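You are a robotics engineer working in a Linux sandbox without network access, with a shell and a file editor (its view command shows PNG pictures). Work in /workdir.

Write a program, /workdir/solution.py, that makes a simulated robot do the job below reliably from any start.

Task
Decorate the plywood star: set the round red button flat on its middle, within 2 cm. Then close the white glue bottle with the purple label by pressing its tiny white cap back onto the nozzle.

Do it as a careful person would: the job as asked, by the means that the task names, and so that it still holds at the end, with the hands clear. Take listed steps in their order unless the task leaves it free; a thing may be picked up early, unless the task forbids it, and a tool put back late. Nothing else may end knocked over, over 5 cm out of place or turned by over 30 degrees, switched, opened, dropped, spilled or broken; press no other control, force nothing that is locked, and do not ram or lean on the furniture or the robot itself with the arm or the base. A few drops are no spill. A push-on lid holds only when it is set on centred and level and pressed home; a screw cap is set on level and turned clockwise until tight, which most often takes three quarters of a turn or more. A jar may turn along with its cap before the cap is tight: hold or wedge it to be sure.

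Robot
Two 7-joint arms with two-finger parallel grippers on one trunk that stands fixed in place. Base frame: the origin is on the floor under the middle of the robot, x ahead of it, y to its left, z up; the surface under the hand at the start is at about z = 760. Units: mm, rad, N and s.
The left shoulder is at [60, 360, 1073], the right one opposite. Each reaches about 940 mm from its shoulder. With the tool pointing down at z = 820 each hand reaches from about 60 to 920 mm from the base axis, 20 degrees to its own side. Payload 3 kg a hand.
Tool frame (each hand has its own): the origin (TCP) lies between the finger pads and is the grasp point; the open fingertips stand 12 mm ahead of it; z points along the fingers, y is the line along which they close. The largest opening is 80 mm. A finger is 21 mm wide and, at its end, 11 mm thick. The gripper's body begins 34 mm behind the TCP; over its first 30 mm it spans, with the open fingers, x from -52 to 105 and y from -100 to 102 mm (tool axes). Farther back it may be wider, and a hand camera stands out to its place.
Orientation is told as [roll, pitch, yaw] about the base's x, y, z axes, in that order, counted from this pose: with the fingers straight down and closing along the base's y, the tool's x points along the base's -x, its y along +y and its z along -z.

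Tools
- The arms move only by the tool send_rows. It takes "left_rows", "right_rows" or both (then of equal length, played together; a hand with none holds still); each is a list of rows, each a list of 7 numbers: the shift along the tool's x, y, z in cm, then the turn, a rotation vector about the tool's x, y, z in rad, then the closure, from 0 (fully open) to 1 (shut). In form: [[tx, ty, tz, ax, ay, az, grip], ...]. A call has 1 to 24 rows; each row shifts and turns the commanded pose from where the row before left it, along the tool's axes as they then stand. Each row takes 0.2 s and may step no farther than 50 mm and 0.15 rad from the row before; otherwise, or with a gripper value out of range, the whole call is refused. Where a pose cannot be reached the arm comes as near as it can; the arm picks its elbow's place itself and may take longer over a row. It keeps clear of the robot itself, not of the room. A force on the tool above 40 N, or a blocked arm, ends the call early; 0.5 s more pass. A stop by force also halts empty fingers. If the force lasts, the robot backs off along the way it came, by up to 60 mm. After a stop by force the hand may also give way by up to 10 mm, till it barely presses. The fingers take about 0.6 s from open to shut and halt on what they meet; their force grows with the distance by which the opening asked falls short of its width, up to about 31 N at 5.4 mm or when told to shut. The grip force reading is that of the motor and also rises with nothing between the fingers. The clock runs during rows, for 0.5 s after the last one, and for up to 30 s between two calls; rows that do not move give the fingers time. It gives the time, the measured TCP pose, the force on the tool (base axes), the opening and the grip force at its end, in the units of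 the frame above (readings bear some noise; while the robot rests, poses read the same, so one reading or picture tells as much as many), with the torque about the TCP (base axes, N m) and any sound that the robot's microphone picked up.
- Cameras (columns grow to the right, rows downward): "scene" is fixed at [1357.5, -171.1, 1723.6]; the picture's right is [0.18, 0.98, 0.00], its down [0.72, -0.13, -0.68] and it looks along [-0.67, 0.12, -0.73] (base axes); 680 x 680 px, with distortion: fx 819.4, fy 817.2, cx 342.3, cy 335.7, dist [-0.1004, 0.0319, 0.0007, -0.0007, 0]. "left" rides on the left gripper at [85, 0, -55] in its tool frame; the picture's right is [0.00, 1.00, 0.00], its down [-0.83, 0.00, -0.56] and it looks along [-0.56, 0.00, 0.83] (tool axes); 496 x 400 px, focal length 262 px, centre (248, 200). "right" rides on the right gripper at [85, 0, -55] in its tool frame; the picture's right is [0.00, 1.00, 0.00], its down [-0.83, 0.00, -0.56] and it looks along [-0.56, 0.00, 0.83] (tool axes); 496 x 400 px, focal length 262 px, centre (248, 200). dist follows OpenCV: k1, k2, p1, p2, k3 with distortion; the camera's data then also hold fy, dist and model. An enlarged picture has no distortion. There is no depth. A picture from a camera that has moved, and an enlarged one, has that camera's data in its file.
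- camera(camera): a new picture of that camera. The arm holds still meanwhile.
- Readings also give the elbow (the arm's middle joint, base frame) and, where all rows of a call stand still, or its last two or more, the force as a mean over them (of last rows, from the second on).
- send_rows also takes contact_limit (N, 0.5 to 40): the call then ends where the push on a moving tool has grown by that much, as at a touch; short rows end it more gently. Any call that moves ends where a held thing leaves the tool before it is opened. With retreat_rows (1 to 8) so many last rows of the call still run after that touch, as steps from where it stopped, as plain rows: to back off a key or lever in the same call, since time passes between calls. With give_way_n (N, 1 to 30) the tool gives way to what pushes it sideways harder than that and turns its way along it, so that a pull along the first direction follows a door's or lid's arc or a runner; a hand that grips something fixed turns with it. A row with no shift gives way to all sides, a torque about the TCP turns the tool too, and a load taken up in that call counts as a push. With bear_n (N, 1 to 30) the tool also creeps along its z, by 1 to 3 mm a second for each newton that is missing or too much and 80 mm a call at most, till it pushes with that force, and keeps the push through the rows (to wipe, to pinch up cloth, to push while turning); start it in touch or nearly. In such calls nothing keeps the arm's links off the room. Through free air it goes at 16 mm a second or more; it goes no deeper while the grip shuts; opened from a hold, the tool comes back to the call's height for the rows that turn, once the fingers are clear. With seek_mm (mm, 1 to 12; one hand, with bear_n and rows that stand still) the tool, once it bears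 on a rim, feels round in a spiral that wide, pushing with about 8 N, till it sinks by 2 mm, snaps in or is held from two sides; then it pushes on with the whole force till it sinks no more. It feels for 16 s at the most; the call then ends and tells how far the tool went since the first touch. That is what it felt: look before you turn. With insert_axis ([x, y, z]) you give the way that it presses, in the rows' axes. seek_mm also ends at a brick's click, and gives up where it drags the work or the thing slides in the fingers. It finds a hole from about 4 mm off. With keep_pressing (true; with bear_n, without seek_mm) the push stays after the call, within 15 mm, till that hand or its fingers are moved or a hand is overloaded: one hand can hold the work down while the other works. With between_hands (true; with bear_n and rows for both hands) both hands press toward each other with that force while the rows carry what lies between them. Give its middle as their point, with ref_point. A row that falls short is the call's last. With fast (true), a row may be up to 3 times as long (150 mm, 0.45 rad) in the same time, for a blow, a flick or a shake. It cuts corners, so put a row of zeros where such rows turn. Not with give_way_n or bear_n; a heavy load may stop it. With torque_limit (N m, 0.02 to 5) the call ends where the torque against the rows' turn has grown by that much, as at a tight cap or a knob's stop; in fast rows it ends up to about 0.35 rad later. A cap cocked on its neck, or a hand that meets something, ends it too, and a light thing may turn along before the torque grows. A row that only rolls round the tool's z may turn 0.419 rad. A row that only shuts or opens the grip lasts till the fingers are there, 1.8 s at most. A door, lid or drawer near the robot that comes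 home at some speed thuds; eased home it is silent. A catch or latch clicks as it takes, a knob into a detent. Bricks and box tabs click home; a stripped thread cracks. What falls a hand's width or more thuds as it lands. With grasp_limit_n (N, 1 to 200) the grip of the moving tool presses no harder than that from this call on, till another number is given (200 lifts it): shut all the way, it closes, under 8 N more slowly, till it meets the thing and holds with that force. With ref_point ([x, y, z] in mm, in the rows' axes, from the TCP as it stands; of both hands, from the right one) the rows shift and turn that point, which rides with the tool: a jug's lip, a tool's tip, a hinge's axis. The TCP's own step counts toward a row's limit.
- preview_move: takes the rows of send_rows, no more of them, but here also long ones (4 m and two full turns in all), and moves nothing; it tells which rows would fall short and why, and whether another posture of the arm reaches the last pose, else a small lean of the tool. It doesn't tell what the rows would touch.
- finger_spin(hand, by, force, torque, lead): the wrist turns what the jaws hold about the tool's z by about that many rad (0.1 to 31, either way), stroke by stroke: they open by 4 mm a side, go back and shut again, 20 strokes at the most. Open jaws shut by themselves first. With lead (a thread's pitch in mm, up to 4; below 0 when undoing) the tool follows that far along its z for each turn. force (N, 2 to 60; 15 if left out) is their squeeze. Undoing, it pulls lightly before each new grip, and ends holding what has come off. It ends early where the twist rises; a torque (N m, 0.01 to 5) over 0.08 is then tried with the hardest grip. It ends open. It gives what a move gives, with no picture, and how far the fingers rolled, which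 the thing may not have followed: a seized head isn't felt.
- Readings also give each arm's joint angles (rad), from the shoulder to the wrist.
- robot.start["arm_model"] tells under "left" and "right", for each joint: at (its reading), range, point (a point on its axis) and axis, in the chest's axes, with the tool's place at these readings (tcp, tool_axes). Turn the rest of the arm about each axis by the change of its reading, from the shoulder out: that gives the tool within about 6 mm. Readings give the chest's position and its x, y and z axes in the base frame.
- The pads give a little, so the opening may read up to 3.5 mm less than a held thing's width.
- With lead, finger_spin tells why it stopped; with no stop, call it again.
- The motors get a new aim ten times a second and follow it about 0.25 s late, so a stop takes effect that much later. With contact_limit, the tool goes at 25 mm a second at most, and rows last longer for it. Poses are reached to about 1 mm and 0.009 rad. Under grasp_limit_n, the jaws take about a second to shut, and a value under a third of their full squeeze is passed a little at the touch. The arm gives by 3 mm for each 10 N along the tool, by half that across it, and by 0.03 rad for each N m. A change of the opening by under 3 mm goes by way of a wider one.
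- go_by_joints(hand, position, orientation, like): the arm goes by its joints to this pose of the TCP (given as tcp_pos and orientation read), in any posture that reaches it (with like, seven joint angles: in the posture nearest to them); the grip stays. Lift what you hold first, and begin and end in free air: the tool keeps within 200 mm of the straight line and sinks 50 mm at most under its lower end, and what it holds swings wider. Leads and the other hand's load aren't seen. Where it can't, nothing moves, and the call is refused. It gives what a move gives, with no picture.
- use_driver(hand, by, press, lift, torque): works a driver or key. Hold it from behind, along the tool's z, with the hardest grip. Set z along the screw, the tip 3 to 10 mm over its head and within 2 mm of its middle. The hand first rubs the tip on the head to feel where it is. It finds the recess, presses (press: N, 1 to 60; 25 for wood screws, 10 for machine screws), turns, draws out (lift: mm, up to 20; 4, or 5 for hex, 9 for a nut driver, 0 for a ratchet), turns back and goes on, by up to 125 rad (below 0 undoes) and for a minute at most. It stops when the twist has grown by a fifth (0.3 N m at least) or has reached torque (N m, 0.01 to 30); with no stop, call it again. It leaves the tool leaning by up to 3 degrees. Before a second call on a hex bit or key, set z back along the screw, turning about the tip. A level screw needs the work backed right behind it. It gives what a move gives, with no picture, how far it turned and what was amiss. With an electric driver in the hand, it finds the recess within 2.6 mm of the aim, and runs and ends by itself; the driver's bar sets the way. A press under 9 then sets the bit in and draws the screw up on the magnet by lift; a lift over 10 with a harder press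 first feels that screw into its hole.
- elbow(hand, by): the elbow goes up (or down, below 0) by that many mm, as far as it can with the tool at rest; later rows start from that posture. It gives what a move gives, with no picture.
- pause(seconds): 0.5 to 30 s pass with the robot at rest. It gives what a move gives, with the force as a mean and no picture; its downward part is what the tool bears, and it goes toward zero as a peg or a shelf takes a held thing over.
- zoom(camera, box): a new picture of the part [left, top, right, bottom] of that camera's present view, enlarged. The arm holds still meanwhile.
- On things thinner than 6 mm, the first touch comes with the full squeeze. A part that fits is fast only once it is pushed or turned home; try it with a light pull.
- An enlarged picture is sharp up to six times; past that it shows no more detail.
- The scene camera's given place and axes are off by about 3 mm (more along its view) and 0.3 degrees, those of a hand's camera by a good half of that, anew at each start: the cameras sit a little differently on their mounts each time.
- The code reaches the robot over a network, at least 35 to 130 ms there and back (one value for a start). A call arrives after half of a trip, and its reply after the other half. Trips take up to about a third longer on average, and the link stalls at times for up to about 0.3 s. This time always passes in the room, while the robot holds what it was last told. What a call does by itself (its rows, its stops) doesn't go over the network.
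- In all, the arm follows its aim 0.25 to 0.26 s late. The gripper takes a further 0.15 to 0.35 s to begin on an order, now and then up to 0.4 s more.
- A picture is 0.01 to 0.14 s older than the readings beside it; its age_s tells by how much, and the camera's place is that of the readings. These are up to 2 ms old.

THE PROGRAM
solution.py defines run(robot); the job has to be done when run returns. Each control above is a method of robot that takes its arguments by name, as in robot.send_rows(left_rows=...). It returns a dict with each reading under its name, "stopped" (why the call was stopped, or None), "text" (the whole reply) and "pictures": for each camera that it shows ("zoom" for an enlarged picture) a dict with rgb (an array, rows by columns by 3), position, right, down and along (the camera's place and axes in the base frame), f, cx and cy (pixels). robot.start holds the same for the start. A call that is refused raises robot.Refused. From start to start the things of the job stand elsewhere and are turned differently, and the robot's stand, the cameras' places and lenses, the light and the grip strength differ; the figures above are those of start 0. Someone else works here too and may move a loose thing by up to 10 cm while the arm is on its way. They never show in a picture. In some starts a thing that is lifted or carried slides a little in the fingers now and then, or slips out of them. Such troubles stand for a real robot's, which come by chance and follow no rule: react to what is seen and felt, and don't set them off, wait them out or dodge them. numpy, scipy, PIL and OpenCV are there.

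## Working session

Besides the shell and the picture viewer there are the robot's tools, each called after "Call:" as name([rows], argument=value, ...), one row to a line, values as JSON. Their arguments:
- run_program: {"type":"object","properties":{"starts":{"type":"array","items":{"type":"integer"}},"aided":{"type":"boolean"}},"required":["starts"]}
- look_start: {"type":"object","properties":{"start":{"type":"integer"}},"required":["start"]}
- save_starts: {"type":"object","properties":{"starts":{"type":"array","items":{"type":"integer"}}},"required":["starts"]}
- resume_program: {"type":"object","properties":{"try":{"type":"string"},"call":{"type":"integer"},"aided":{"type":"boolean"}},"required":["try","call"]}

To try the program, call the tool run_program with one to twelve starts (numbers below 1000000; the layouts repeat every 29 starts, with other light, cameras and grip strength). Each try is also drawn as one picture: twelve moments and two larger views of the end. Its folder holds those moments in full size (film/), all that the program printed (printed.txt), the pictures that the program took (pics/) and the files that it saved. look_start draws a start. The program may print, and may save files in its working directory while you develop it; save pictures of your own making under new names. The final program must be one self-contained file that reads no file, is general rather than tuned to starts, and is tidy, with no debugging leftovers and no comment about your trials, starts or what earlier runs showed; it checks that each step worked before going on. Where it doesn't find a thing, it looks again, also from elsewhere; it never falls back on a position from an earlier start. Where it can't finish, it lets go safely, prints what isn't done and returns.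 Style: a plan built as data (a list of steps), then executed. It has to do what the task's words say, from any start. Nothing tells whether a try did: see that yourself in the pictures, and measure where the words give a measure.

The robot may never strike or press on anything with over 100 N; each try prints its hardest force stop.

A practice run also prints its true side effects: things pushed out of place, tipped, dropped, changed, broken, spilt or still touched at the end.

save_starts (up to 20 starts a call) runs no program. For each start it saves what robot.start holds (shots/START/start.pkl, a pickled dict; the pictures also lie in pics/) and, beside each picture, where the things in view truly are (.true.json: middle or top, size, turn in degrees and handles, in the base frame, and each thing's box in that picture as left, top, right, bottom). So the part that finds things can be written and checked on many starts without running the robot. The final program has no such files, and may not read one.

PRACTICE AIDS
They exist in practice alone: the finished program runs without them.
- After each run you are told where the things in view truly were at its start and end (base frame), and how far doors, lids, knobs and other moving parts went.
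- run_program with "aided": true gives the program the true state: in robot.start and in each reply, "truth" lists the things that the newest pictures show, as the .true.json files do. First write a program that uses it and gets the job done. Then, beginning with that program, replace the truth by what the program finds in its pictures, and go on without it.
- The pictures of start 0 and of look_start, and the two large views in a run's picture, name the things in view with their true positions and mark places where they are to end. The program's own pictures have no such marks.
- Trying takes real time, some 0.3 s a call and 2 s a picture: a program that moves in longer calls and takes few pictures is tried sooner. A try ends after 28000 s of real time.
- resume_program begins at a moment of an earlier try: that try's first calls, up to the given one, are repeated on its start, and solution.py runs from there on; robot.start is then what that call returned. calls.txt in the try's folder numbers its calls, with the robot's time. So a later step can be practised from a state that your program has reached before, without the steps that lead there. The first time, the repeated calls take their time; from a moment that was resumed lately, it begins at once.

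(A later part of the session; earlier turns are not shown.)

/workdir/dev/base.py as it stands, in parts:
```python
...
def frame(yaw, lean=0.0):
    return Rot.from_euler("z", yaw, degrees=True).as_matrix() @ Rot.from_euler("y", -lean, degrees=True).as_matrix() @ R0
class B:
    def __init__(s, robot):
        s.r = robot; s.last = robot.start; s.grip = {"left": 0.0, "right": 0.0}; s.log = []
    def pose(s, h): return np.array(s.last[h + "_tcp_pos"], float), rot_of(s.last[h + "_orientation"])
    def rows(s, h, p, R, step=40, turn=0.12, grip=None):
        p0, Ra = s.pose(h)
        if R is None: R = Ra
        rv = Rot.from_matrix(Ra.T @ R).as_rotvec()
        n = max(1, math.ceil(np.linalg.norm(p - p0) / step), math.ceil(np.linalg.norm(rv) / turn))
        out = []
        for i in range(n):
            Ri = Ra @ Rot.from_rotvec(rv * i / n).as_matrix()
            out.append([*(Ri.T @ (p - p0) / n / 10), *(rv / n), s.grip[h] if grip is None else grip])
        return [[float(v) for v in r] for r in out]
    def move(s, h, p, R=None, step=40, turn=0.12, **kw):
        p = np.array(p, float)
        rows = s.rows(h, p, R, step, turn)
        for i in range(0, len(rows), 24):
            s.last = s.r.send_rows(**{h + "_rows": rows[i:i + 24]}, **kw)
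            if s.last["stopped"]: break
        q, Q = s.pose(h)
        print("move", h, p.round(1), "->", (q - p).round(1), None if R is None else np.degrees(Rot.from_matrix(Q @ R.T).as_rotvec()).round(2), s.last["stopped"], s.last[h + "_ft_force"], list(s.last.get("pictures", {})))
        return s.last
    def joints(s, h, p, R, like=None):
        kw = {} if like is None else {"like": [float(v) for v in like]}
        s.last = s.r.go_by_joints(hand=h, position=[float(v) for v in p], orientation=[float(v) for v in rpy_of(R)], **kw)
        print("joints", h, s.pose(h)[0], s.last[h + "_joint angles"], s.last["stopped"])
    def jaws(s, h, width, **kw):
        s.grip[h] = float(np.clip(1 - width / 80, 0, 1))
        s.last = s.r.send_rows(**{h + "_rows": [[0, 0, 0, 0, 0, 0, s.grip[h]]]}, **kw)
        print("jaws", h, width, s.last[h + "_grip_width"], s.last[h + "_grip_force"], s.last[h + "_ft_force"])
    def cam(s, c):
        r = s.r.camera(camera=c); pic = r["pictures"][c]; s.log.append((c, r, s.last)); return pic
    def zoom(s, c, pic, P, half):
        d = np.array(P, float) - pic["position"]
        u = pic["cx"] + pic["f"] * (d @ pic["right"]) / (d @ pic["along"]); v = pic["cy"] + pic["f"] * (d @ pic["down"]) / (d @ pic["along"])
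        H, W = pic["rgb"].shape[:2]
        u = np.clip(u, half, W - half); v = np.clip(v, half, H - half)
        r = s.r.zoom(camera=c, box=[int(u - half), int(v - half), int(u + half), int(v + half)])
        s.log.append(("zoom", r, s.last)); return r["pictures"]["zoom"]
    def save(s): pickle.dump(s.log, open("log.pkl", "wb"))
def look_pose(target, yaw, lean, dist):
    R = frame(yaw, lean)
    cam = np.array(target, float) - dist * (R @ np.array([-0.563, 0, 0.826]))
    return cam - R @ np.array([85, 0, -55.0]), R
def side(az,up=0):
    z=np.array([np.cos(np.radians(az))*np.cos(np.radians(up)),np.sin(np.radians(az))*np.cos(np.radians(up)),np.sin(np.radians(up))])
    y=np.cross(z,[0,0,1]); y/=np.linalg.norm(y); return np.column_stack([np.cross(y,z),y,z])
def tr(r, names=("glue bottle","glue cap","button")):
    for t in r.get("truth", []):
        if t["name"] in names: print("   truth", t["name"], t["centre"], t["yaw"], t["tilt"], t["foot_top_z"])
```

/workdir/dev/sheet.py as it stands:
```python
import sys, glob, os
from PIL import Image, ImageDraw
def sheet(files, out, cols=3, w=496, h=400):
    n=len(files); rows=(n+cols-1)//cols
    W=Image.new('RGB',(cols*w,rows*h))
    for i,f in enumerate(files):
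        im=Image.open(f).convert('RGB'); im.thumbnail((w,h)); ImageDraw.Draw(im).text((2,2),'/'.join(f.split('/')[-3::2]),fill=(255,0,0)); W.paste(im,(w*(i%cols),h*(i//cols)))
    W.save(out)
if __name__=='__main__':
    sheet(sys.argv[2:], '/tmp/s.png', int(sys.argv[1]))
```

```bash
cd /workdir; head -30 runs/006_start0/printed.txt; cat runs/005_start0/calls.txt | tr '\n' ';'; echo; head -50 runs/006_start0/calls.txt | tr '\n' ';'
```

```text
[0. 0. 0.] [0.  0.  0.1] [0. 0. 0.] [0.021, 0.653, 0.389, 1.602, -0.288, 0.944, -2.286]
[0. 0. 0.] [0. 0. 0.] [0. 0. 0.] [0.021, 0.653, 0.389, 1.602, -0.288, 0.944, -2.286]
[ 0.  0. 10.] [-0.2 -0.9 10. ] [0. 0. 0.] [0.019, 0.639, 0.394, 1.599, -0.283, 0.962, -2.288]
[ 0.  0. 10.] [-0.2 -0.9 10. ] [0. 0. 0.] [0.019, 0.639, 0.394, 1.599, -0.283, 0.962, -2.288]
[ 0.  0. 10.] [-0.2 -0.9 10. ] [0. 0. 0.] [0.019, 0.639, 0.394, 1.599, -0.283, 0.962, -2.288]
[ 0.3  0.  10. ] [ 0.7 -0.8 10. ] [0. 0. 0.] [0.021, 0.642, 0.393, 1.593, -0.283, 0.965, -2.288]
[ 0.6  0.  10. ] [ 0.6 -0.8  9.9] [0. 0. 0.] [0.021, 0.642, 0.393, 1.593, -0.283, 0.965, -2.288]
[ 0.9  0.  10. ] [ 0.6 -0.7  9.9] [0. 0. 0.] [0.021, 0.642, 0.393, 1.593, -0.283, 0.965, -2.288]
[ 1.2  0.  10. ] [ 1.6 -1.2  9. ] [0. 0. 0.] [0.021, 0.648, 0.393, 1.588, -0.284, 0.965, -2.288]
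[ 1.5  0.  10. ] [ 1.6 -1.2  9.2] [0. 0. 0.] [0.021, 0.646, 0.393, 1.588, -0.284, 0.965, -2.288]
[ 1.8  0.  10. ] [ 2.5 -1.4  9. ] [0. 0. 0.] [0.023, 0.649, 0.393, 1.583, -0.284, 0.967, -2.29]
[ 1.5  0.  10. ] [ 2.4 -1.4  9.1] [0. 0. 0.] [0.023, 0.649, 0.393, 1.583, -0.284, 0.967, -2.29]
[ 1.2  0.  10. ] [ 1.7 -1.1  9.2] [0. 0. 0.] [0.021, 0.646, 0.393, 1.59, -0.284, 0.965, -2.288]
[ 0.9  0.  10. ] [ 1.8 -1.2  9.2] [0. 0. 0.] [0.021, 0.646, 0.393, 1.588, -0.284, 0.965, -2.288]
[ 0.6  0.  10. ] [ 0.8 -0.9  9. ] [0. 0. 0.] [0.021, 0.644, 0.393, 1.595, -0.283, 0.962, -2.288]
[ 0.3  0.  10. ] [-0.4 -0.7  9.4] [0. 0. 0.] [0.019, 0.641, 0.394, 1.599, -0.283, 0.96, -2.288]
[-0.  0. 10.] [-0.4 -0.7  9.4] [0. 0. 0.] [0.019, 0.641, 0.394, 1.599, -0.283, 0.96, -2.288]
[-0.3  0.  10. ] [-0.4 -0.7  9.4] [0. 0. 0.] [0.019, 0.641, 0.394, 1.599, -0.283, 0.96, -2.288]
[-0.6  0.  10. ] [-0.4 -0.7  9.4] [0. 0. 0.] [0.019, 0.641, 0.394, 1.599, -0.283, 0.96, -2.288]
[-0.6  0.3 10. ] [-0.4 -0.7  9.4] [0. 0. 0.] [0.019, 0.641, 0.394, 1.599, -0.283, 0.96, -2.288]
[-0.6  0.6 10. ] [-1.4  0.5 10.3] [0. 0. 0.] [0.017, 0.635, 0.394, 1.606, -0.281, 0.96, -2.29]
[-0.6  0.9 10. ] [-1.3  0.5 10.2] [0. 0. 0.] [0.017, 0.635, 0.394, 1.604, -0.281, 0.96, -2.29]
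[-0.6  1.2 10. ] [-1.3  0.5 10.2] [0. 0. 0.] [0.017, 0.635, 0.394, 1.604, -0.281, 0.96, -2.29]
[-0.6  1.5 10. ] [-0.9  1.4 10.1] [0. 0. 0.] [0.016, 0.635, 0.394, 1.606, -0.281, 0.96, -2.292]
[-0.6  1.8 10. ] [-1.   1.3 10.2] [0. 0. 0.] [0.016, 0.635, 0.394, 1.606, -0.281, 0.96, -2.292]
[-0.6  1.5 10. ] [-1.1  1.7  9.1] [0. 0. 0.] [0.016, 0.637, 0.394, 1.606, -0.283, 0.958, -2.29]
[-0.6  1.2 10. ] [-0.9  1.6 10.2] [0. 0. 0.] [0.016, 0.635, 0.394, 1.606, -0.281, 0.96, -2.292]
[-0.6  0.9 10. ] [-0.1  1.4 10.1] [0. 0. 0.] [0.016, 0.637, 0.394, 1.6, -0.283, 0.962, -2.292]
[-0.6  0.6 10. ] [-0.1  1.4 10.1] [0. 0. 0.] [0.016, 0.637, 0.394, 1.6, -0.283, 0.962, -2.292]
[-0.6  0.3 10. ] [ 0.   0.3 10.3] [0. 0. 0.] [0.017, 0.639, 0.394, 1.6, -0.283, 0.962, -2.29]
1 5.5 s send_rows;2 6.8 s send_rows;3 7.7 s send_rows;4 9.0 s send_rows;5 9.8 s send_rows;6 9.9 s camera;7 10.1 s zoom;8 12.1 s send_rows;9 12.2 s camera;10 12.3 s zoom;11 13.4 s send_rows;12 14.5 s pause;13 16.2 s send_rows;14 18.1 s send_rows;15 19.3 s send_rows;16 20.6 s send_rows;17 20.7 s camera;18 21.9 s send_rows;19 23.7 s send_rows;20 25.0 s send_rows;21 25.1 s camera;22 25.2 s zoom;23 26.4 s send_rows;24 27.3 s send_rows;25 29.9 s send_rows;26 30.8 s send_rows;27 30.9 s camera;28 31.1 s zoom;29 32.4 s send_rows;30 32.5 s camera;31 32.7 s zoom;32 34.9 s send_rows;33 35.0 s camera;34 35.2 s zoom;35 42.0 s go_by_joints;36 43.0 s send_rows;37 43.2 s camera;38 43.3 s zoom;39 43.4 s camera;40 43.6 s zoom;
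1 5.5 s send_rows;2 6.7 s send_rows;3 7.5 s send_rows;4 8.9 s send_rows;5 9.8 s send_rows;6 9.9 s camera;7 10.0 s zoom;8 12.2 s send_rows;9 12.3 s camera;10 12.4 s zoom;11 13.5 s send_rows;12 14.6 s pause;13 16.4 s send_rows;14 18.4 s send_rows;15 19.5 s send_rows;16 20.8 s send_rows;17 20.9 s camera;18 22.1 s send_rows;19 23.9 s send_rows;20 25.1 s send_rows;21 25.2 s camera;22 25.4 s zoom;23 26.6 s send_rows;24 27.4 s send_rows;25 30.2 s send_rows;26 30.9 s send_rows;27 31.1 s camera;28 31.2 s zoom;29 32.5 s send_rows;30 32.6 s camera;31 32.8 s zoom;32 35.6 s send_rows;33 35.8 s camera;34 35.9 s zoom;35 36.7 s go_by_joints;36 37.6 s send_rows;37 37.8 s camera;38 37.9 s zoom;39 38.0 s camera;40 38.2 s zoom;41 39.4 s pause;42 40.2 s send_rows;43 41.0 s send_rows;44 41.9 s send_rows;45 42.7 s send_rows;46 43.6 s send_rows;47 44.4 s send_rows;48 45.2 s send_rows;49 46.0 s send_rows;50 46.9 s send_rows;
```

View /workdir/runs/006_start0/film.png

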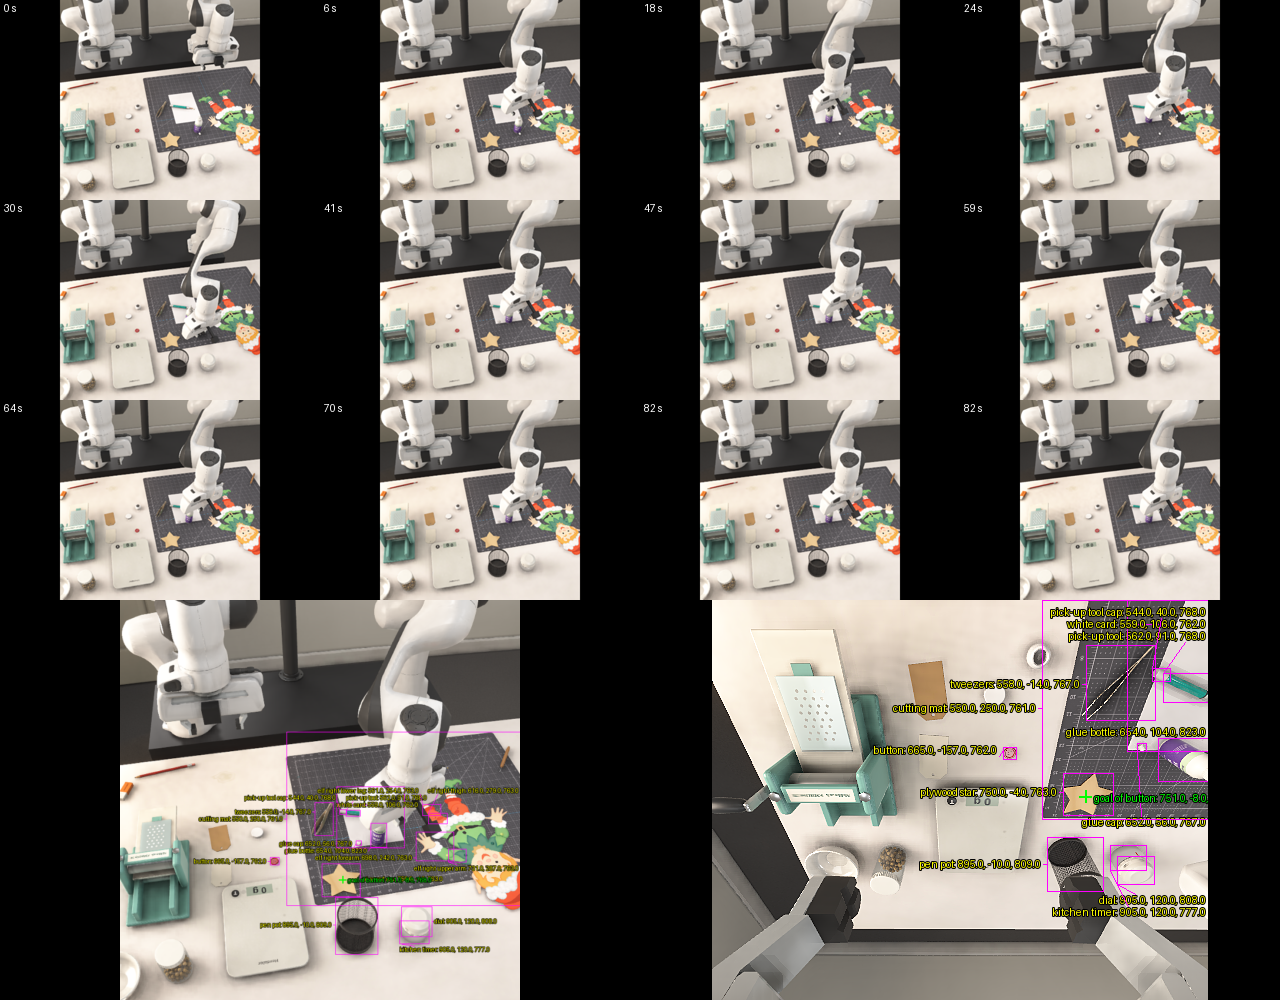

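```bash
cd /workdir && python3 - <<'EOF'
s=open('dev/base.py').read()
s=s.replace('s.log = []','s.log = []; s.cmd = {}')
s=s.replace('''        p0, Ra = s.pose(h)
        if R is None: R = Ra''','''        p0, Ra = s.cmd.get(h) or s.pose(h)
        if R is None: R = Ra
        s.cmd[h] = (p, R)''')
s=s.replace('if s.last["stopped"]: break','if s.last["stopped"]: s.cmd.pop(h); break')
s=s.replace('''        print("joints"''','''        s.cmd[h] = None if s.last["stopped"] else (np.array(p, float), R)
        print("joints"''')
s+='''
def capin(b, h):
    r = b.log[-1][1]; p, R = b.pose(h)
    for t in r.get("truth", []):
        if t["name"] == "glue cap": print("   cap in tool", (R.T @ (np.array(t["centre"]) - p)).round(1), t["yaw"], t["tilt"], "w", b.last[h + "_grip_width"], b.last[h + "_grip_force"])
'''
open('dev/base.py','w').write(s)
EOF
cat dev/base.py > solution.py; cat >> solution.py <<'EOF'
def run(robot):
    b = B(robot); h = "left"; b.grip[h] = 1 - 22 / 80
    b.last = robot.pause(seconds=0.5)
    R = frame(-160); cap = np.array([742, 136.5, 766.5])
    pic = b.cam(h)
    def snap():
        p, Q = b.pose(h); pic = b.r.camera(camera=h)["pictures"][h] if False else cur[0]
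    for f in (6, 10, 15, 20):
        r = b.move(h, [cap[0], cap[1], 771], R, step=1, contact_limit=3)
        b.jaws(h, 0, grasp_limit_n=f)
        def shot():
            p, Q = b.pose(h)
            r = robot.zoom(camera=h, box=[208, 265, 288, 345]); b.log.append(("zoom", r, b.last)); capin(b, h)
        shot()
        b.move(h, [cap[0], cap[1], 800], R, step=10)
        shot()
        b.last = robot.pause(seconds=10)
        shot()
        b.move(h, [cap[0], cap[1], 776], R, step=10)
        b.jaws(h, 22)
        b.move(h, [cap[0], cap[1], 780], R, step=10)
    b.save()
EOF
```

```text
(no output)
```

Call:
resume_program(try="005_start0", call=24, aided=true)

```text
start 0: the program ran to its end; ended at 111 s after 42 calls; force stops 0; side effects: none; picture: runs/007_start0/film.png
truly, at the start (base frame, mm): button middle [665.0, -157.0, 762.0], turned 100.0 degrees; plywood star middle [750.0, -4.0, 763.0], turned 14.0 degrees; glue bottle middle [719.0, 129.0, 823.0], turned 60.0 degrees; elf right lower leg middle [561.0, 254.0, 763.0], turned to 0.0 degrees (shut 0.0, open 45.0); cutting mat middle [550.0, 250.0, 761.0], turned -90.0 degrees; elf right thigh middle [616.0, 279.0, 763.0], turned to 0.0 degrees (shut 0.0, open 40.0); white card middle [559.0, 106.0, 762.0]; pick-up tool middle [562.0, 90.0, 768.0], turned -20.0 degrees; elf left lower leg middle [530.0, 349.0, 763.0], turned to -0.0 degrees (shut 0.0, open -45.0); elf left thigh middle [595.0, 351.0, 763.0], turned to -0.0 degrees (shut 0.0, open -40.0); elf right forearm middle [698.0, 242.0, 763.0], turned to 0.0 degrees (shut 0.0, open 80.0); pick-up tool cap middle [544.0, 40.0, 768.0], turned -20.0 degrees; elf right upper arm middle [731.0, 287.0, 763.0], turned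 to 0.0 degrees (shut 0.0, open 60.0); glue cap middle [742.0, 136.0, 766.0], turned -70.0 degrees; tweezers middle [558.0, -14.0, 767.0], turned -35.0 degrees; elf left forearm middle [654.0, 436.0, 763.0], turned to -0.0 degrees (shut 0.0, open -80.0)
truly, at the end (base frame, mm): button middle [665.0, -157.0, 762.0], turned 100.0 degrees; plywood star middle [750.0, -4.0, 763.0], turned 14.0 degrees; glue bottle middle [654.0, 104.0, 823.0], turned 60.0 degrees; glue cap middle [764.0, 146.0, 767.0], turned 149.0 degrees; elf right forearm middle [698.0, 242.0, 763.0], turned to 0.0 degrees (shut 0.0, open 80.0); elf right upper arm middle [731.0, 287.0, 763.0], turned to 0.0 degrees (shut 0.0, open 60.0); kitchen timer middle [905.0, 120.0, 777.0], turned -90.0 degrees; dial middle [905.0, 120.0, 808.0], turned to 0.0 degrees (shut 0.0, open 355.0); white card middle [559.0, 106.0, 762.0]; pick-up tool middle [562.0, 90.0, 768.0], turned -20.0 degrees; elf right thigh middle [616.0, 279.0, 763.0], turned to 0.0 degrees (shut 0.0, open 40.0); elf right lower leg middle [561.0, 254.0, 763.0], turned to 0.0 degrees (shut 0.0, open 45.0); pen pot middle [895.0, -10.0, 809.0], turned -90.0 degrees; pick-up tool cap middle [544.0, 40.0, 768.0], turned -20.0 degrees; cutting mat middle [550.0, 250.0, 761.0], turned -90.0 degrees; paper elf middle [752.0, 358.0, 764.0], turned -90.0 degrees
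truly, parts that move: elf right lower leg turns from 0 (shut) to 45 (open) degrees: 0 at the start, 0 to 0 on the way, 0 at the end; elf right thigh turns from 0 (shut) to 40 (open) degrees: 0 at the start, 0 to 0 on the way, 0 at the end; elf left lower leg turns from 0 (shut) to -45 (open) degrees: -0 at the start, -0 to -0 on the way, -0 at the end; elf left thigh turns from 0 (shut) to -40 (open) degrees: -0 at the start, -0 to -0 on the way, -0 at the end; elf right forearm turns from 0 (shut) to 80 (open) degrees: 0 at the start, 0 to 0 on the way, 0 at the end; elf right upper arm turns from 0 (shut) to 60 (open) degrees: 0 at the start, 0 to 0 on the way, 0 at the end; elf left forearm turns from 0 (shut) to -80 (open) degrees: -0 at the start, -0 to -0 on the way, -0 at the end; dial turns from 0 (shut) to 355 (open) degrees: 0 at the start, 0 to 0 on the way, 0 at the end
2 22.4 0.0 [0.1, 0.0, 0.2]
move left [742.  136.5 780. ] -> [-1.1 -0.5  0.1] [ 0.02 -0.05  0.03] None [0.9, 0.5, -0.3] []
move left [742.  136.5 771. ] -> [-0.4  0.4  2.8] [ 0.02 -0.05  0.03] stopped in row 9 (left hand): the force on the tool changed by as much as was asked; the commanded pose now lies on the row's line, as far along as the tool got [0.4, -0.5, 0.3] []
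jaws left 0 8.5 10.0 [-0.4, -0.4, -0.4]
   cap in tool [-1.7  0.2  5.8] -47.0 90 w 8.5 10.0
move left [742.  136.5 800. ] -> [-0.6 -1.9  0.5] [ 0.02 -0.05  0.03] None [0.6, 0.1, 0.8] []
   cap in tool [-1.5  0.1  5.5] -30.0 90 w 8.5 9.5
   cap in tool [-1.5 -0.1  5.5] -30.0 90 w 8.5 10.1
move left [742.  136.5 776. ] -> [-0.5 -3.2 -0.5] [0.   0.   0.03] stopped in row 3 (left hand): the held thing left the tool; the commanded pose is now the measured one [-0.4, 0.0, -0.4] []
jaws left 22 21.7 0.0 [0.6, -0.7, 1.3]
move left [742.  136.5 780. ] -> [ 0.   0.3 -0.6] [0.   0.   0.03] None [-0.2, -0.5, 0.3] []
move left [742.  136.5 771. ] -> [0.6 1.1 2.9] [0.   0.   0.03] stopped in row 9 (left hand): the force on the tool changed by as much as was asked; the commanded pose now lies on the row's line, as far along as the tool got [-0.1, 0.9, 0.5] []
jaws left 0 0.1 0.0 [0.9, 0.0, 0.2]
   cap in tool [23.  -0.6  7. ] 149.0 180 w 0.1 0.0
move left [742.  136.5 800. ] -> [ 0.1 -0.1  1.2] [0.   0.   0.03] None [0.6, 0.3, 0.4] []
   cap in tool [23.9 -1.5 34.2] 149.0 180 w 0.1 0.0
   cap in tool [24.  -1.7 34. ] 149.0 180 w 0.1 0.0
move left [742.  136.5 776. ] -> [ 0.2 -1.4  0.1] [0.   0.   0.03] None [-1.1, 0.1, -0.1] []
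jaws left 22 22.2 0.1 [-0.2, -0.4, -0.2]
move left [742.  136.5 780. ] -> [-0.1 -1.3 -0.7] [0.   0.   0.03] None [-0.6, 0.4, 0.6] []
move left [742.  136.5 771. ] -> [ 0.9 -0.8  3. ] [0.   0.   0.03] stopped in row 9 (left hand): the force on the tool changed by as much as was asked; the commanded pose now lies on the row's line, as far along as the tool got [0.6, -0.1, 0.2] []
jaws left 0 0.1 17.0 [-0.6, -0.4, 0.5]
   cap in tool [23.4 -2.4  7.1] 149.0 180 w 0.1 17.0
move left [742.  136.5 800. ] -> [-0.3  0.3 -0.2] [0.   0.   0.14] None [0.3, 0.4, -0.2] []
   cap in tool [24.1 -1.  32.8] 149.0 180 w 0.1 16.8
   cap in tool [24.3 -0.8 32.5] 149.0 180 w 0.1 16.4
move left [742.  136.5 776. ] -> [-1.4  0.  -1.4] [0.   0.   0.03] None [0.0, -0.3, -0.5] []
jaws left 22 22.3 0.1 [0.5, -0.1, 1.1]
move left [742.  136.5 780. ] -> [-1.4  0.7 -1.9] [0.   0.   0.03] None [0.5, 0.2, 0.1] []
```

```bash
cd /workdir; head -14 runs/007_start0/printed.txt; python3 dev/sheet.py 4 $(ls runs/007_start0/pics/*zoom.png | tail -12 | head -8)
```

```text
move left [742.  136.5 771. ] -> [0.7 0.9 3. ] [ 0.05  0.2  -0.08] stopped in row 10 (left hand): the force on the tool changed by as much as was asked; the commanded pose now lies on the row's line, as far along as the tool got [0.6, -0.7, 0.3] []
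jaws left 0 8.8 7.5 [0.1, 0.0, 0.2]
   cap in tool [-0.8  0.   3.1] -73.0 93 w 8.8 7.5
move left [742.  136.5 800. ] -> [-0.1 -0.1  1.6] [ 0.02 -0.05  0.03] None [-0.5, 0.0, 0.0] []
   cap in tool [-1.   0.1  3.6] -72.0 93 w 8.7 6.4
   cap in tool [-1.   0.1  3.5] -72.0 93 w 8.8 6.4
move left [742.  136.5 776. ] -> [-1.2 -0.6 -0.2] [ 0.02 -0.05  0.03] None [1.1, 0.1, 0.3] []
jaws left 22 22.4 0.0 [0.1, 0.0, 0.2]
move left [742.  136.5 780. ] -> [-1.1 -0.5  0.1] [ 0.02 -0.05  0.03] None [0.9, 0.5, -0.3] []
move left [742.  136.5 771. ] -> [-0.4  0.4  2.8] [ 0.02 -0.05  0.03] stopped in row 9 (left hand): the force on the tool changed by as much as was asked; the commanded pose now lies on the row's line, as far along as the tool got [0.4, -0.5, 0.3] []
jaws left 0 8.5 10.0 [-0.4, -0.4, -0.4]
   cap in tool [-1.7  0.2  5.8] -47.0 90 w 8.5 10.0
move left [742.  136.5 800. ] -> [-0.6 -1.9  0.5] [ 0.02 -0.05  0.03] None [0.6, 0.1, 0.8] []
   cap in tool [-1.5  0.1  5.5] -30.0 90 w 8.5 9.5
```

View /tmp/s.png

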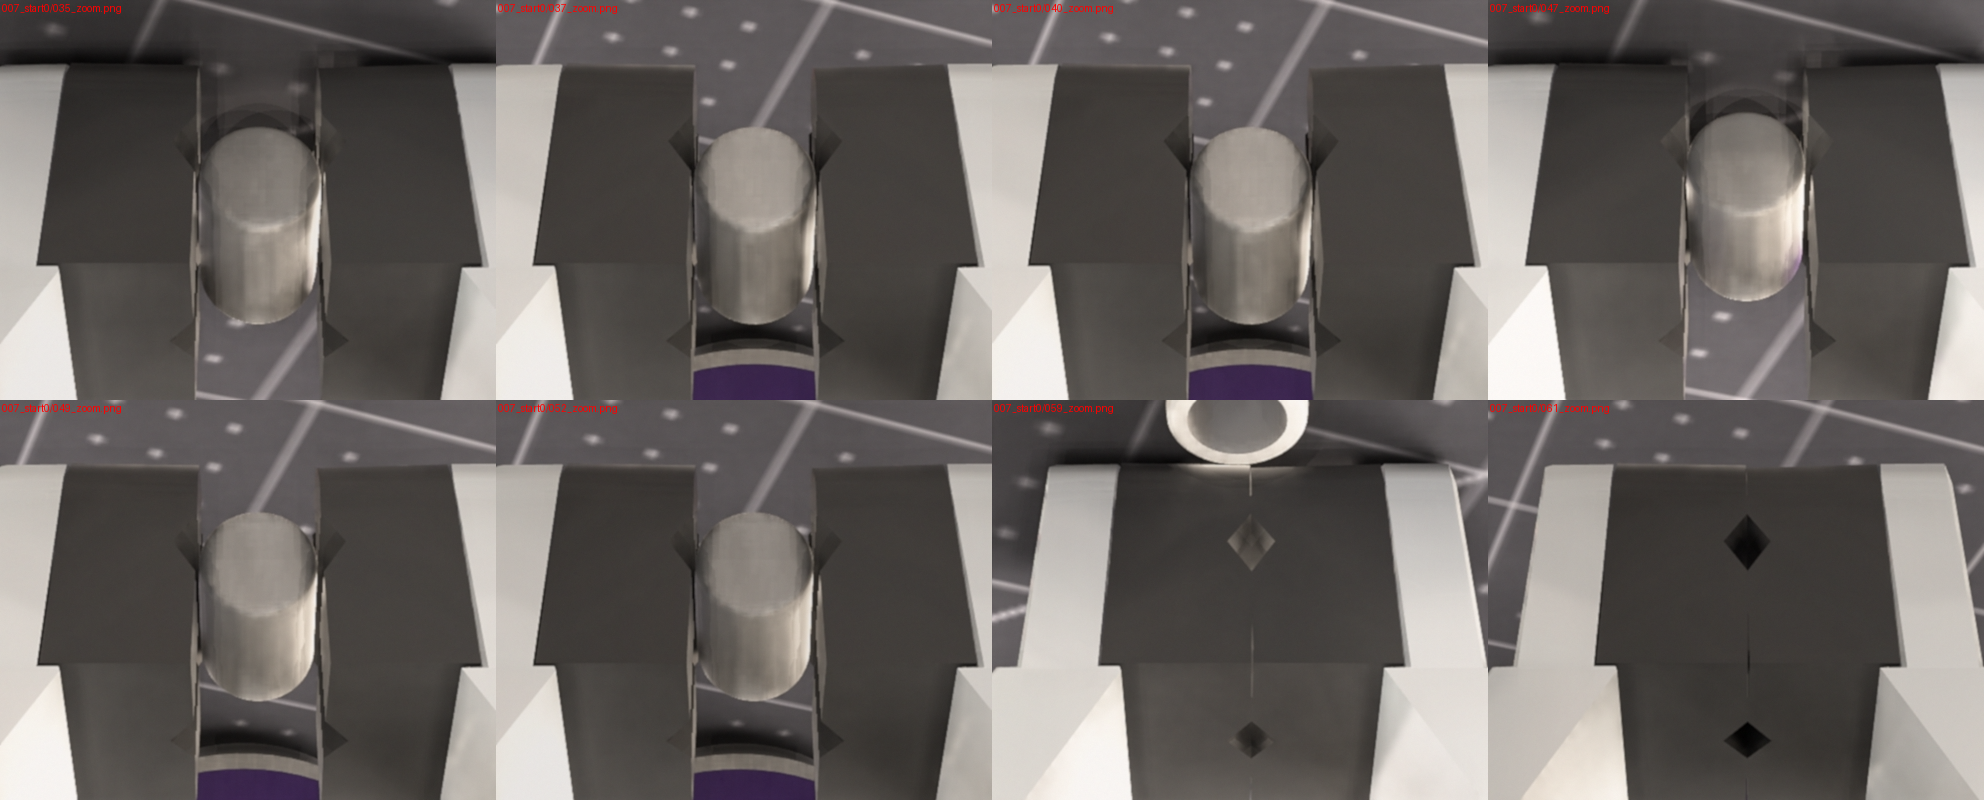

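```bash
cd /workdir && cat dev/base.py > solution.py; cat >> solution.py <<'EOF'
def T(r, n):
    for t in r.get("truth", []):
        if t["name"] == n: return t
def run(robot):
    import builtins
    b = B(robot); h = "left"
    real = builtins.print
    bot = np.array(T(robot.start, "glue bottle")["centre"]); cap = bot + [23, 7.3, 0]
    R = frame(-160)
    builtins.print = lambda *a, **k: real(*a, **k) if not (str(a[0]).startswith(("move", "jaws")) and "left the" not in str(a)) else None
    b.move(h, [*bot[:2], 930], R)
    b.jaws(h, 45)
    b.move(h, [*bot[:2], 862], R, step=15)
    b.jaws(h, 0, grasp_limit_n=15)
    b.move(h, [*bot[:2], 866], R, step=2)
    new = bot + 72 * np.array([-0.94, -0.34, 0])
    b.move(h, [new[0], new[1], 866], R, step=15)
    r = b.move(h, [new[0], new[1], 858], R, step=1, contact_limit=2)
    b.jaws(h, 45)
    b.move(h, [new[0], new[1], 920], R, step=20)
    b.move(h, [cap[0], cap[1], 920], R)
    b.jaws(h, 18)
    b.move(h, [cap[0], cap[1], 785], R)
    def shot():
        r = robot.zoom(camera=h, box=[208, 265, 288, 345]); b.log.append(("zoom", r, b.last)); capin(b, h); return r
    for f, up in ((4, 0), (7, 0), (7, 1), (12, 0), (12, 1), (20, 0)):
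        t = T(shot(), "glue cap")
        if t is None or abs(t["tilt"] - 90) > 20: break
        cap = np.array(t["centre"])
        print("F", f, up)
        b.move(h, [cap[0], cap[1], 780], R, step=10)
        r = b.move(h, [cap[0], cap[1], 771], R, step=1, contact_limit=3)
        if up: b.move(h, b.pose(h)[0] + [0, 0, up], R)
        b.jaws(h, 0, grasp_limit_n=f)
        shot()
        b.move(h, [cap[0], cap[1], 790], R, step=10)
        b.move(h, [cap[0], cap[1] + 40, 790], R, step=20)
        b.move(h, [cap[0], cap[1], 790], R, step=20)
        shot()
        b.move(h, [cap[0], cap[1], 775], R, step=10)
        b.jaws(h, 18)
        b.move(h, [cap[0], cap[1], 785], R, step=10)
    b.save()
EOF
cat > dev/p.sh <<'EOF'
#!/bin/bash
for d in "$@"; do echo "== $d"; cat $d/printed.txt; done
EOF
chmod +x dev/p.sh
```

```text
(no output)
```

Call:
run_program(starts=[1,2,3], aided=true)

```text
start 1: the program ran to its end; ended at 92 s after 86 calls; force stops 0; side effects: none; picture: runs/008_start1/film.png
truly, at the start (base frame, mm): button middle [660.0, -201.0, 762.0], turned -124.0 degrees; plywood star middle [708.0, -23.0, 763.0], turned -111.0 degrees; glue bottle middle [719.0, 129.0, 823.0], turned 60.0 degrees; stud pot lid middle [572.0, -189.0, 764.0], turned -90.0 degrees; gift tag middle [570.0, -285.0, 761.0], turned -84.0 degrees; embossing folder middle [584.0, -430.0, 822.0], turned to -0.0 degrees (shut 0.0, open 100.0); stud pot middle [522.0, -134.0, 769.0], turned -90.0 degrees; press bed middle [595.0, -430.0, 816.0], slid to 0.0 (shut 0.0, open 172.0); gift tag middle [675.0, -285.0, 761.0], turned -94.0 degrees; press crank middle [680.0, -454.0, 848.0], turned to 0.0 degrees (shut 0.0, open 1080.0); elf right thigh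 middle [616.0, 279.0, 763.0], turned to 0.0 degrees (shut 0.0, open 40.0); elf right lower leg middle [561.0, 254.0, 763.0], turned to 0.0 degrees (shut 0.0, open 45.0); postal scale tare button middle [751.0, -255.0, 779.0], slid to -0.0 (shut 0.0, open 2.0); cutting mat middle [550.0, 250.0, 761.0], turned -90.0 degrees; elf right forearm middle [698.0, 242.0, 763.0], turned to 0.0 degrees (shut 0.0, open 80.0); elf left thigh middle [595.0, 351.0, 763.0], turned to -0.0 degrees (shut 0.0, open -40.0)
truly, at the end (base frame, mm): button middle [660.0, -201.0, 762.0], turned -124.0 degrees; plywood star middle [708.0, -23.0, 763.0], turned -111.0 degrees; glue bottle middle [651.0, 104.0, 823.0], turned 60.0 degrees; glue cap middle [740.0, 143.0, 767.0], turned -70.0 degrees; elf right forearm middle [698.0, 242.0, 763.0], turned to 0.0 degrees (shut 0.0, open 80.0); elf right upper arm middle [731.0, 287.0, 763.0], turned to 0.0 degrees (shut 0.0, open 60.0); kitchen timer middle [905.0, 120.0, 777.0], turned -90.0 degrees; dial middle [905.0, 120.0, 808.0], turned to 0.0 degrees (shut 0.0, open 355.0); white card middle [559.0, 106.0, 762.0]; pick-up tool middle [562.0, 90.0, 768.0], turned -20.0 degrees; elf right thigh middle [616.0, 279.0, 763.0], turned to 0.0 degrees (shut 0.0, open 40.0); elf right lower leg middle [561.0, 254.0, 763.0], turned to 0.0 degrees (shut 0.0, open 45.0); pen pot middle [895.0, -10.0, 809.0], turned -90.0 degrees; paper elf middle [752.0, 358.0, 764.0], turned -90.0 degrees; cutting mat middle [550.0, 250.0, 761.0], turned -90.0 degrees; pick-up tool cap middle [544.0, 40.0, 768.0], turned -20.0 degrees
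truly, parts that move: embossing folder turns from 0 (shut) to 100 (open) degrees: -0 at the start, -0 to -0 on the way, -0 at the end; press bed slides from 0 (shut) to 172 (open) mm: 0 at the start, 0 to 0 on the way, 0 at the end; press crank turns from 0 (shut) to 1080 (open) degrees: 0 at the start, 0 to 0 on the way, 0 at the end; elf right thigh turns from 0 (shut) to 40 (open) degrees: 0 at the start, 0 to 0 on the way, 0 at the end; elf right lower leg turns from 0 (shut) to 45 (open) degrees: 0 at the start, 0 to 0 on the way, 0 at the end; postal scale tare button slides from 0 (shut) to 2 (open) mm: -0 at the start, -0 to -0 on the way, -0 at the end; elf right forearm turns from 0 (shut) to 80 (open) degrees: 0 at the start, 0 to 0 on the way, 0 at the end; elf left thigh turns from 0 (shut) to -40 (open) degrees: -0 at the start, -0 to -0 on the way, -0 at the end
   cap in tool [ 0.3  1.3 19. ] -70.0 90 w 18.6 0.1
F 4 0
   cap in tool [ 0.2 -0.5  4. ] -71.0 89 w 9.0 4.3
   cap in tool [-0.1  0.2  3.7] -70.0 90 w 9.0 4.6
   cap in tool [ 0.8  0.5 17.1] -70.0 90 w 18.0 0.0
F 7 0
   cap in tool [-0.6  0.2  4.2] -70.0 90 w 7.9 15.4
   cap in tool [-2.2  0.8  3.4] -70.0 90 w 7.9 15.8
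   cap in tool [-0.5  0.8 17.8] -70.0 90 w 17.9 0.1
F 7 1
   cap in tool [ 0.2 -0.3  5.1] -70.0 90 w 7.9 23.4
   cap in tool [ 0.4 -0.1  4.9] -70.0 90 w 7.9 23.5
   cap in tool [ 0.4  0.3 16.9] -70.0 90 w 18.4 0.0
F 12 0
   cap in tool [-0.6  0.1  6.1] -70.0 90 w 8.1 22.5
   cap in tool [-0.2  0.4  6. ] -70.0 91 w 8.1 22.4
   cap in tool [ 0.1 -2.9 17.3] -68.0 90 w 17.9 0.1
F 12 1
   cap in tool [ 0.4 -0.5  8.1] -69.0 90 w 8.3 19.0
   cap in tool [0.5 0.9 9.1] -69.0 90 w 8.3 18.0
   cap in tool [ 0.7 -1.8 18.1] -69.0 90 w 18.3 0.1
F 20 0
   cap in tool [-0.3  0.5  6.1] -70.0 90 w 8.1 22.2
   cap in tool [ 0.2 -0.   6.1] -69.0 91 w 8.1 22.7

start 2: the program ran to its end; ended at 90 s after 86 calls; force stops 0; side effects: none; picture: runs/008_start2/film.png
truly, at the start (base frame, mm): button middle [601.0, -241.0, 762.0], turned -135.0 degrees; plywood star middle [705.0, -26.0, 763.0], turned 13.0 degrees; glue bottle middle [669.0, 129.0, 823.0], turned 60.0 degrees; postal scale tare button middle [701.0, -255.0, 779.0], slid to -0.0 (shut 0.0, open 2.0); stud pot lid middle [522.0, -189.0, 764.0], turned -90.0 degrees; gift tag middle [625.0, -285.0, 761.0], turned -94.0 degrees; gift tag middle [520.0, -285.0, 761.0], turned -84.0 degrees; stud pot middle [472.0, -134.0, 769.0], turned -90.0 degrees; press crank middle [630.0, -454.0, 848.0], turned to 0.0 degrees (shut 0.0, open 1080.0); postal scale middle [787.0, -200.0, 769.0], turned -90.0 degrees; embossing folder middle [534.0, -430.0, 822.0], turned to -0.0 degrees (shut 0.0, open 100.0); elf right thigh middle [566.0, 279.0, 763.0], turned to 0.0 degrees (shut 0.0, open 40.0); press bed middle [545.0, -430.0, 816.0], slid to 0.0 (shut 0.0, open 172.0); elf right forearm middle [648.0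, 242.0, 763.0], turned to 0.0 degrees (shut 0.0, open 80.0); elf right upper arm middle [681.0, 287.0, 763.0], turned to 0.0 degrees (shut 0.0, open 60.0); elf left thigh middle [545.0, 351.0, 763.0], turned to -0.0 degrees (shut 0.0, open -40.0)
truly, at the end (base frame, mm): button middle [601.0, -241.0, 762.0], turned -135.0 degrees; plywood star middle [705.0, -26.0, 763.0], turned 13.0 degrees; glue bottle middle [600.0, 105.0, 823.0], turned 60.0 degrees; glue cap middle [692.0, 139.0, 767.0], turned -70.0 degrees; elf right forearm middle [648.0, 242.0, 763.0], turned to 0.0 degrees (shut 0.0, open 80.0); elf right upper arm middle [681.0, 287.0, 763.0], turned to 0.0 degrees (shut 0.0, open 60.0); kitchen timer middle [855.0, 120.0, 777.0], turned -90.0 degrees; dial middle [855.0, 120.0, 808.0], turned to 0.0 degrees (shut 0.0, open 355.0); white card middle [509.0, 106.0, 762.0]; pick-up tool middle [512.0, 91.0, 768.0], turned -20.0 degrees; elf right thigh middle [566.0, 279.0, 763.0], turned to 0.0 degrees (shut 0.0, open 40.0); pen pot middle [845.0, -10.0, 809.0], turned -90.0 degrees; elf right lower leg middle [511.0, 254.0, 763.0], turned to 0.0 degrees (shut 0.0, open 45.0); cutting mat middle [500.0, 250.0, 761.0], turned -90.0 degrees; paper elf middle [702.0, 358.0, 764.0], turned -90.0 degrees; tweezers middle [508.0, -14.0, 767.0], turned -35.0 degrees
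truly, parts that move: postal scale tare button slides from 0 (shut) to 2 (open) mm: -0 at the start, -0 to -0 on the way, -0 at the end; press crank turns from 0 (shut) to 1080 (open) degrees: 0 at the start, 0 to 0 on the way, 0 at the end; embossing folder turns from 0 (shut) to 100 (open) degrees: -0 at the start, -0 to -0 on the way, -0 at the end; elf right thigh turns from 0 (shut) to 40 (open) degrees: 0 at the start, 0 to 0 on the way, 0 at the end; press bed slides from 0 (shut) to 172 (open) mm: 0 at the start, 0 to 0 on the way, 0 at the end; elf right forearm turns from 0 (shut) to 80 (open) degrees: 0 at the start, 0 to 0 on the way, 0 at the end; elf right upper arm turns from 0 (shut) to 60 (open) degrees: 0 at the start, 0 to 0 on the way, 0 at the end; elf left thigh turns from 0 (shut) to -40 (open) degrees: -0 at the start, -0 to -0 on the way, -0 at the end
   cap in tool [ 0.3 -1.3 20.9] -70.0 90 w 17.9 0.1
F 4 0
   cap in tool [-1.4  0.3  7.1] -70.0 90 w 8.5 12.5
   cap in tool [-0.9  0.4  7. ] -70.0 91 w 8.5 13.5
   cap in tool [-0.8 -2.5 17.4] -70.0 90 w 18.4 0.0
F 7 0
   cap in tool [1.2 0.7 7.1] 110.0 90 w 8.4 18.1
   cap in tool [1.5 0.1 7.2] 111.0 90 w 8.4 17.9
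   cap in tool [ 1.8 -1.1 18.2] 110.0 90 w 18.1 0.1
F 7 1
   cap in tool [-1.6  0.2  8. ] 110.0 90 w 8.3 18.9
   cap in tool [-0.9 -0.2  7.8] 110.0 90 w 8.3 19.3
   cap in tool [-0.6  3.1 19. ] 110.0 90 w 18.3 0.0
F 12 0
   cap in tool [-0.9 -0.   8. ] 110.0 90 w 8.5 12.0
   cap in tool [-0.4  0.7  7.5] 112.0 89 w 8.5 11.7
   cap in tool [-1.6 -0.9 17.3] 110.0 90 w 18.4 0.1
F 12 1
   cap in tool [0.6 0.1 2.1] -68.0 89 w 8.4 11.9
   cap in tool [ 1.6 -0.2  2.2] -68.0 89 w 8.4 12.4
   cap in tool [-0.  -0.5 16.8] -70.0 90 w 17.2 0.1
F 20 0
   cap in tool [-0.3 -0.1  7.1] -70.0 90 w 8.4 18.3
   cap in tool [0.  0.2 6.2] -70.0 90 w 8.4 18.0

start 3: the program ran to its end; ended at 97 s after 86 calls; force stops 0; side effects: none; picture: runs/008_start3/film.png
truly, at the start (base frame, mm): button middle [459.0, -170.0, 762.0], turned -125.0 degrees; plywood star middle [751.0, -7.0, 763.0], turned -94.0 degrees; glue bottle middle [719.0, 129.0, 823.0], turned 60.0 degrees; stud pot middle [522.0, -134.0, 769.0], turned -90.0 degrees; stud pot lid middle [572.0, -189.0, 764.0], turned -90.0 degrees; gift tag middle [570.0, -285.0, 761.0], turned -84.0 degrees; elf left lower leg middle [530.0, 349.0, 763.0], turned to -0.0 degrees (shut 0.0, open -45.0); elf right lower leg middle [561.0, 254.0, 763.0], turned to 0.0 degrees (shut 0.0, open 45.0); cutting mat middle [550.0, 250.0, 761.0], turned -90.0 degrees; elf left thigh middle [595.0, 351.0, 763.0], turned to -0.0 degrees (shut 0.0, open -40.0); elf right thigh middle [616.0, 279.0, 763.0], turned to 0.0 degrees (shut 0.0, open 40.0); tweezers leaf middle [558.0, -23.0, 767.0], turned to -0.0 degrees (shut 0.0, open 5.0); embossing folder middle [584.0, -430.0, 822.0], turned to -0.0 degrees (shut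 0.0, open 100.0); tweezers middle [558.0, -14.0, 767.0], turned -35.0 degrees; press bed middle [595.0, -430.0, 816.0], slid to 0.0 (shut 0.0, open 172.0); gift tag middle [675.0, -285.0, 761.0], turned -94.0 degrees
truly, at the end (base frame, mm): button middle [459.0, -170.0, 762.0], turned -125.0 degrees; plywood star middle [751.0, -7.0, 763.0], turned -94.0 degrees; glue bottle middle [651.0, 105.0, 823.0], turned 60.0 degrees; glue cap middle [739.0, 143.0, 767.0], turned 110.0 degrees; elf right forearm middle [698.0, 242.0, 763.0], turned to 0.0 degrees (shut 0.0, open 80.0); elf right upper arm middle [731.0, 287.0, 763.0], turned to 0.0 degrees (shut 0.0, open 60.0); kitchen timer middle [905.0, 120.0, 777.0], turned -90.0 degrees; dial middle [905.0, 120.0, 808.0], turned to 0.0 degrees (shut 0.0, open 355.0); elf right thigh middle [616.0, 279.0, 763.0], turned to 0.0 degrees (shut 0.0, open 40.0); white card middle [559.0, 106.0, 762.0]; pick-up tool middle [562.0, 90.0, 768.0], turned -20.0 degrees; elf right lower leg middle [561.0, 254.0, 763.0], turned to 0.0 degrees (shut 0.0, open 45.0); paper elf middle [752.0, 358.0, 764.0], turned -90.0 degrees; cutting mat middle [550.0, 250.0, 761.0], turned -90.0 degrees; pen pot middle [895.0, -10.0, 809.0], turned -90.0 degrees; pick-up tool cap middle [544.0, 40.0, 768.0], turned -20.0 degrees
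truly, parts that move: elf left lower leg turns from 0 (shut) to -45 (open) degrees: -0 at the start, -0 to -0 on the way, -0 at the end; elf right lower leg turns from 0 (shut) to 45 (open) degrees: 0 at the start, 0 to 0 on the way, 0 at the end; elf left thigh turns from 0 (shut) to -40 (open) degrees: -0 at the start, -0 to -0 on the way, -0 at the end; elf right thigh turns from 0 (shut) to 40 (open) degrees: 0 at the start, 0 to 0 on the way, 0 at the end; tweezers leaf turns from 0 (shut) to 5 (open) degrees: -0 at the start, -0 to -0 on the way, -0 at the end; embossing folder turns from 0 (shut) to 100 (open) degrees: -0 at the start, -0 to -0 on the way, -0 at the end; press bed slides from 0 (shut) to 172 (open) mm: 0 at the start, 0 to 0 on the way, 0 at the end; elf right forearm turns from 0 (shut) to 80 (open) degrees: 0 at the start, 0 to 0 on the way, 0 at the end
   cap in tool [-1.2  0.8 18. ] -70.0 90 w 18.3 0.1
F 4 0
   cap in tool [ 0.1 -0.2  4.2] -69.0 90 w 8.4 30.5
   cap in tool [0.1 0.8 3.7] -69.0 90 w 8.3 23.0
   cap in tool [-0.2  0.5 18.4] -70.0 90 w 18.2 0.1
F 7 0
   cap in tool [-1.2  0.3  7.1] -69.0 90 w 8.4 8.1
   cap in tool [-1.   0.9  6.5] -70.0 90 w 8.4 8.7
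   cap in tool [-1.1 -2.3 17.2] -70.0 90 w 17.4 0.0
F 7 1
   cap in tool [-0.2 -0.4  8.9] -70.0 90 w 8.4 11.0
   cap in tool [-0.4  1.   9.4] -70.0 90 w 8.4 11.3
   cap in tool [-0.8 -0.2 18.1] -70.0 90 w 18.6 0.0
F 12 0
   cap in tool [-1.   0.4  7.2] -70.0 90 w 8.3 20.4
   cap in tool [-1.4  0.1  8.4] -70.0 90 w 8.3 20.7
   cap in tool [-1.6 -6.1 18.4] 110.0 90 w 18.3 0.1
F 12 1
   cap in tool [0.5 0.2 7.3] 108.0 90 w 8.5 22.2
   cap in tool [0.6 0.1 7.6] 108.0 90 w 8.5 22.0
   cap in tool [ 1.4 -1.8 17.3] 110.0 90 w 18.1 0.0
F 20 0
   cap in tool [-1.3  0.   7.1] 110.0 90 w 8.0 23.8
   cap in tool [-1.3  0.6  6.8] 110.0 90 w 8.0 23.7
```

```bash
cd /workdir && cat >> dev/base.py <<'EOF'
def T(r, n):
    for t in r.get("truth", []):
        if t["name"] == n: return t
EOF
cat dev/base.py > solution.py; cat >> solution.py <<'EOF'
def run(robot):
    import builtins, warnings; warnings.simplefilter("ignore")
    b = B(robot); h = "left"
    real = builtins.print
    bot = np.array(T(robot.start, "glue bottle")["centre"]); cap = bot + [23, 7.3, 0]
    R = frame(-160)
    builtins.print = lambda *a, **k: real(*a, **k) if not (str(a[0]).startswith(("move", "jaws")) and "left the" not in str(a)) else None
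    b.move(h, [*bot[:2], 930], R)
    b.jaws(h, 45)
    b.move(h, [*bot[:2], 862], R, step=15)
    b.jaws(h, 0, grasp_limit_n=15)
    b.move(h, [*bot[:2], 866], R, step=2)
    new = bot + 72 * np.array([-0.94, -0.34, 0])
    b.move(h, [new[0], new[1], 866], R, step=15)
    r = b.move(h, [new[0], new[1], 858], R, step=1, contact_limit=2)
    b.jaws(h, 45)
    b.move(h, [new[0], new[1], 920], R, step=20)
    b.move(h, [cap[0], cap[1], 920], R)
    b.jaws(h, 18)
    b.move(h, [cap[0], cap[1], 780], R)
    def shot():
        r = robot.zoom(camera=h, box=[208, 265, 288, 345]); b.log.append(("zoom", r, b.last)); capin(b, h); return r
    r = b.move(h, [cap[0], cap[1], 771], R, step=1, contact_limit=3)
    b.jaws(h, 0, grasp_limit_n=12)
    shot()
    b.move(h, [cap[0], cap[1], 950], R, step=25)
    S = side(-75)
    b.joints(h, np.array([new[0], new[1], 940]) - 50 * S[:, 2], S, like=[-0.16, 0.71, 0.31, 1.97, 1.79, 1.25, 0.41])
    b.move(h, np.array([new[0], new[1], 900]) - 7 * S[:, 2], S)
    tip = np.array([new[0], new[1], 884])
    b.move("right", *look_pose(tip, 105, 25, 200))
    r = shot()
    pic = b.cam("right"); b.zoom("right", pic, tip + [0, 0, 2], 35)
    c = np.array(T(r, "glue cap")["centre"]); n = np.array(T(r, "glue bottle")["centre"])
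    p = b.cmd[h][0] + [*(n - c)[:2], 892 - c[2]]
    b.move(h, p, S)
    shot(); b.zoom("right", pic, tip + [0, 0, 2], 35)
    for i in range(3):
        p = b.cmd[h][0] if b.cmd.get(h) else b.pose(h)[0]
        r = b.move(h, p - [0, 0, 14], S, step=1, contact_limit=[2, 8, 20][i])
        print([l for l in r["text"].split("\n") if not l.startswith(("right", "chest", "left_j", "left_el"))])
        rr = shot(); b.zoom("right", pic, tip + [0, 0, 2], 35); tr(rr, ("glue bottle", "glue cap"))
    b.jaws(h, 30)
    b.move(h, b.pose(h)[0] - 40 * S[:, 2], S)
    rr = shot(); b.zoom("right", pic, tip + [0, 0, 2], 35); tr(rr, ("glue bottle", "glue cap"))
    b.save()
EOF
```

```text
(no output)
```

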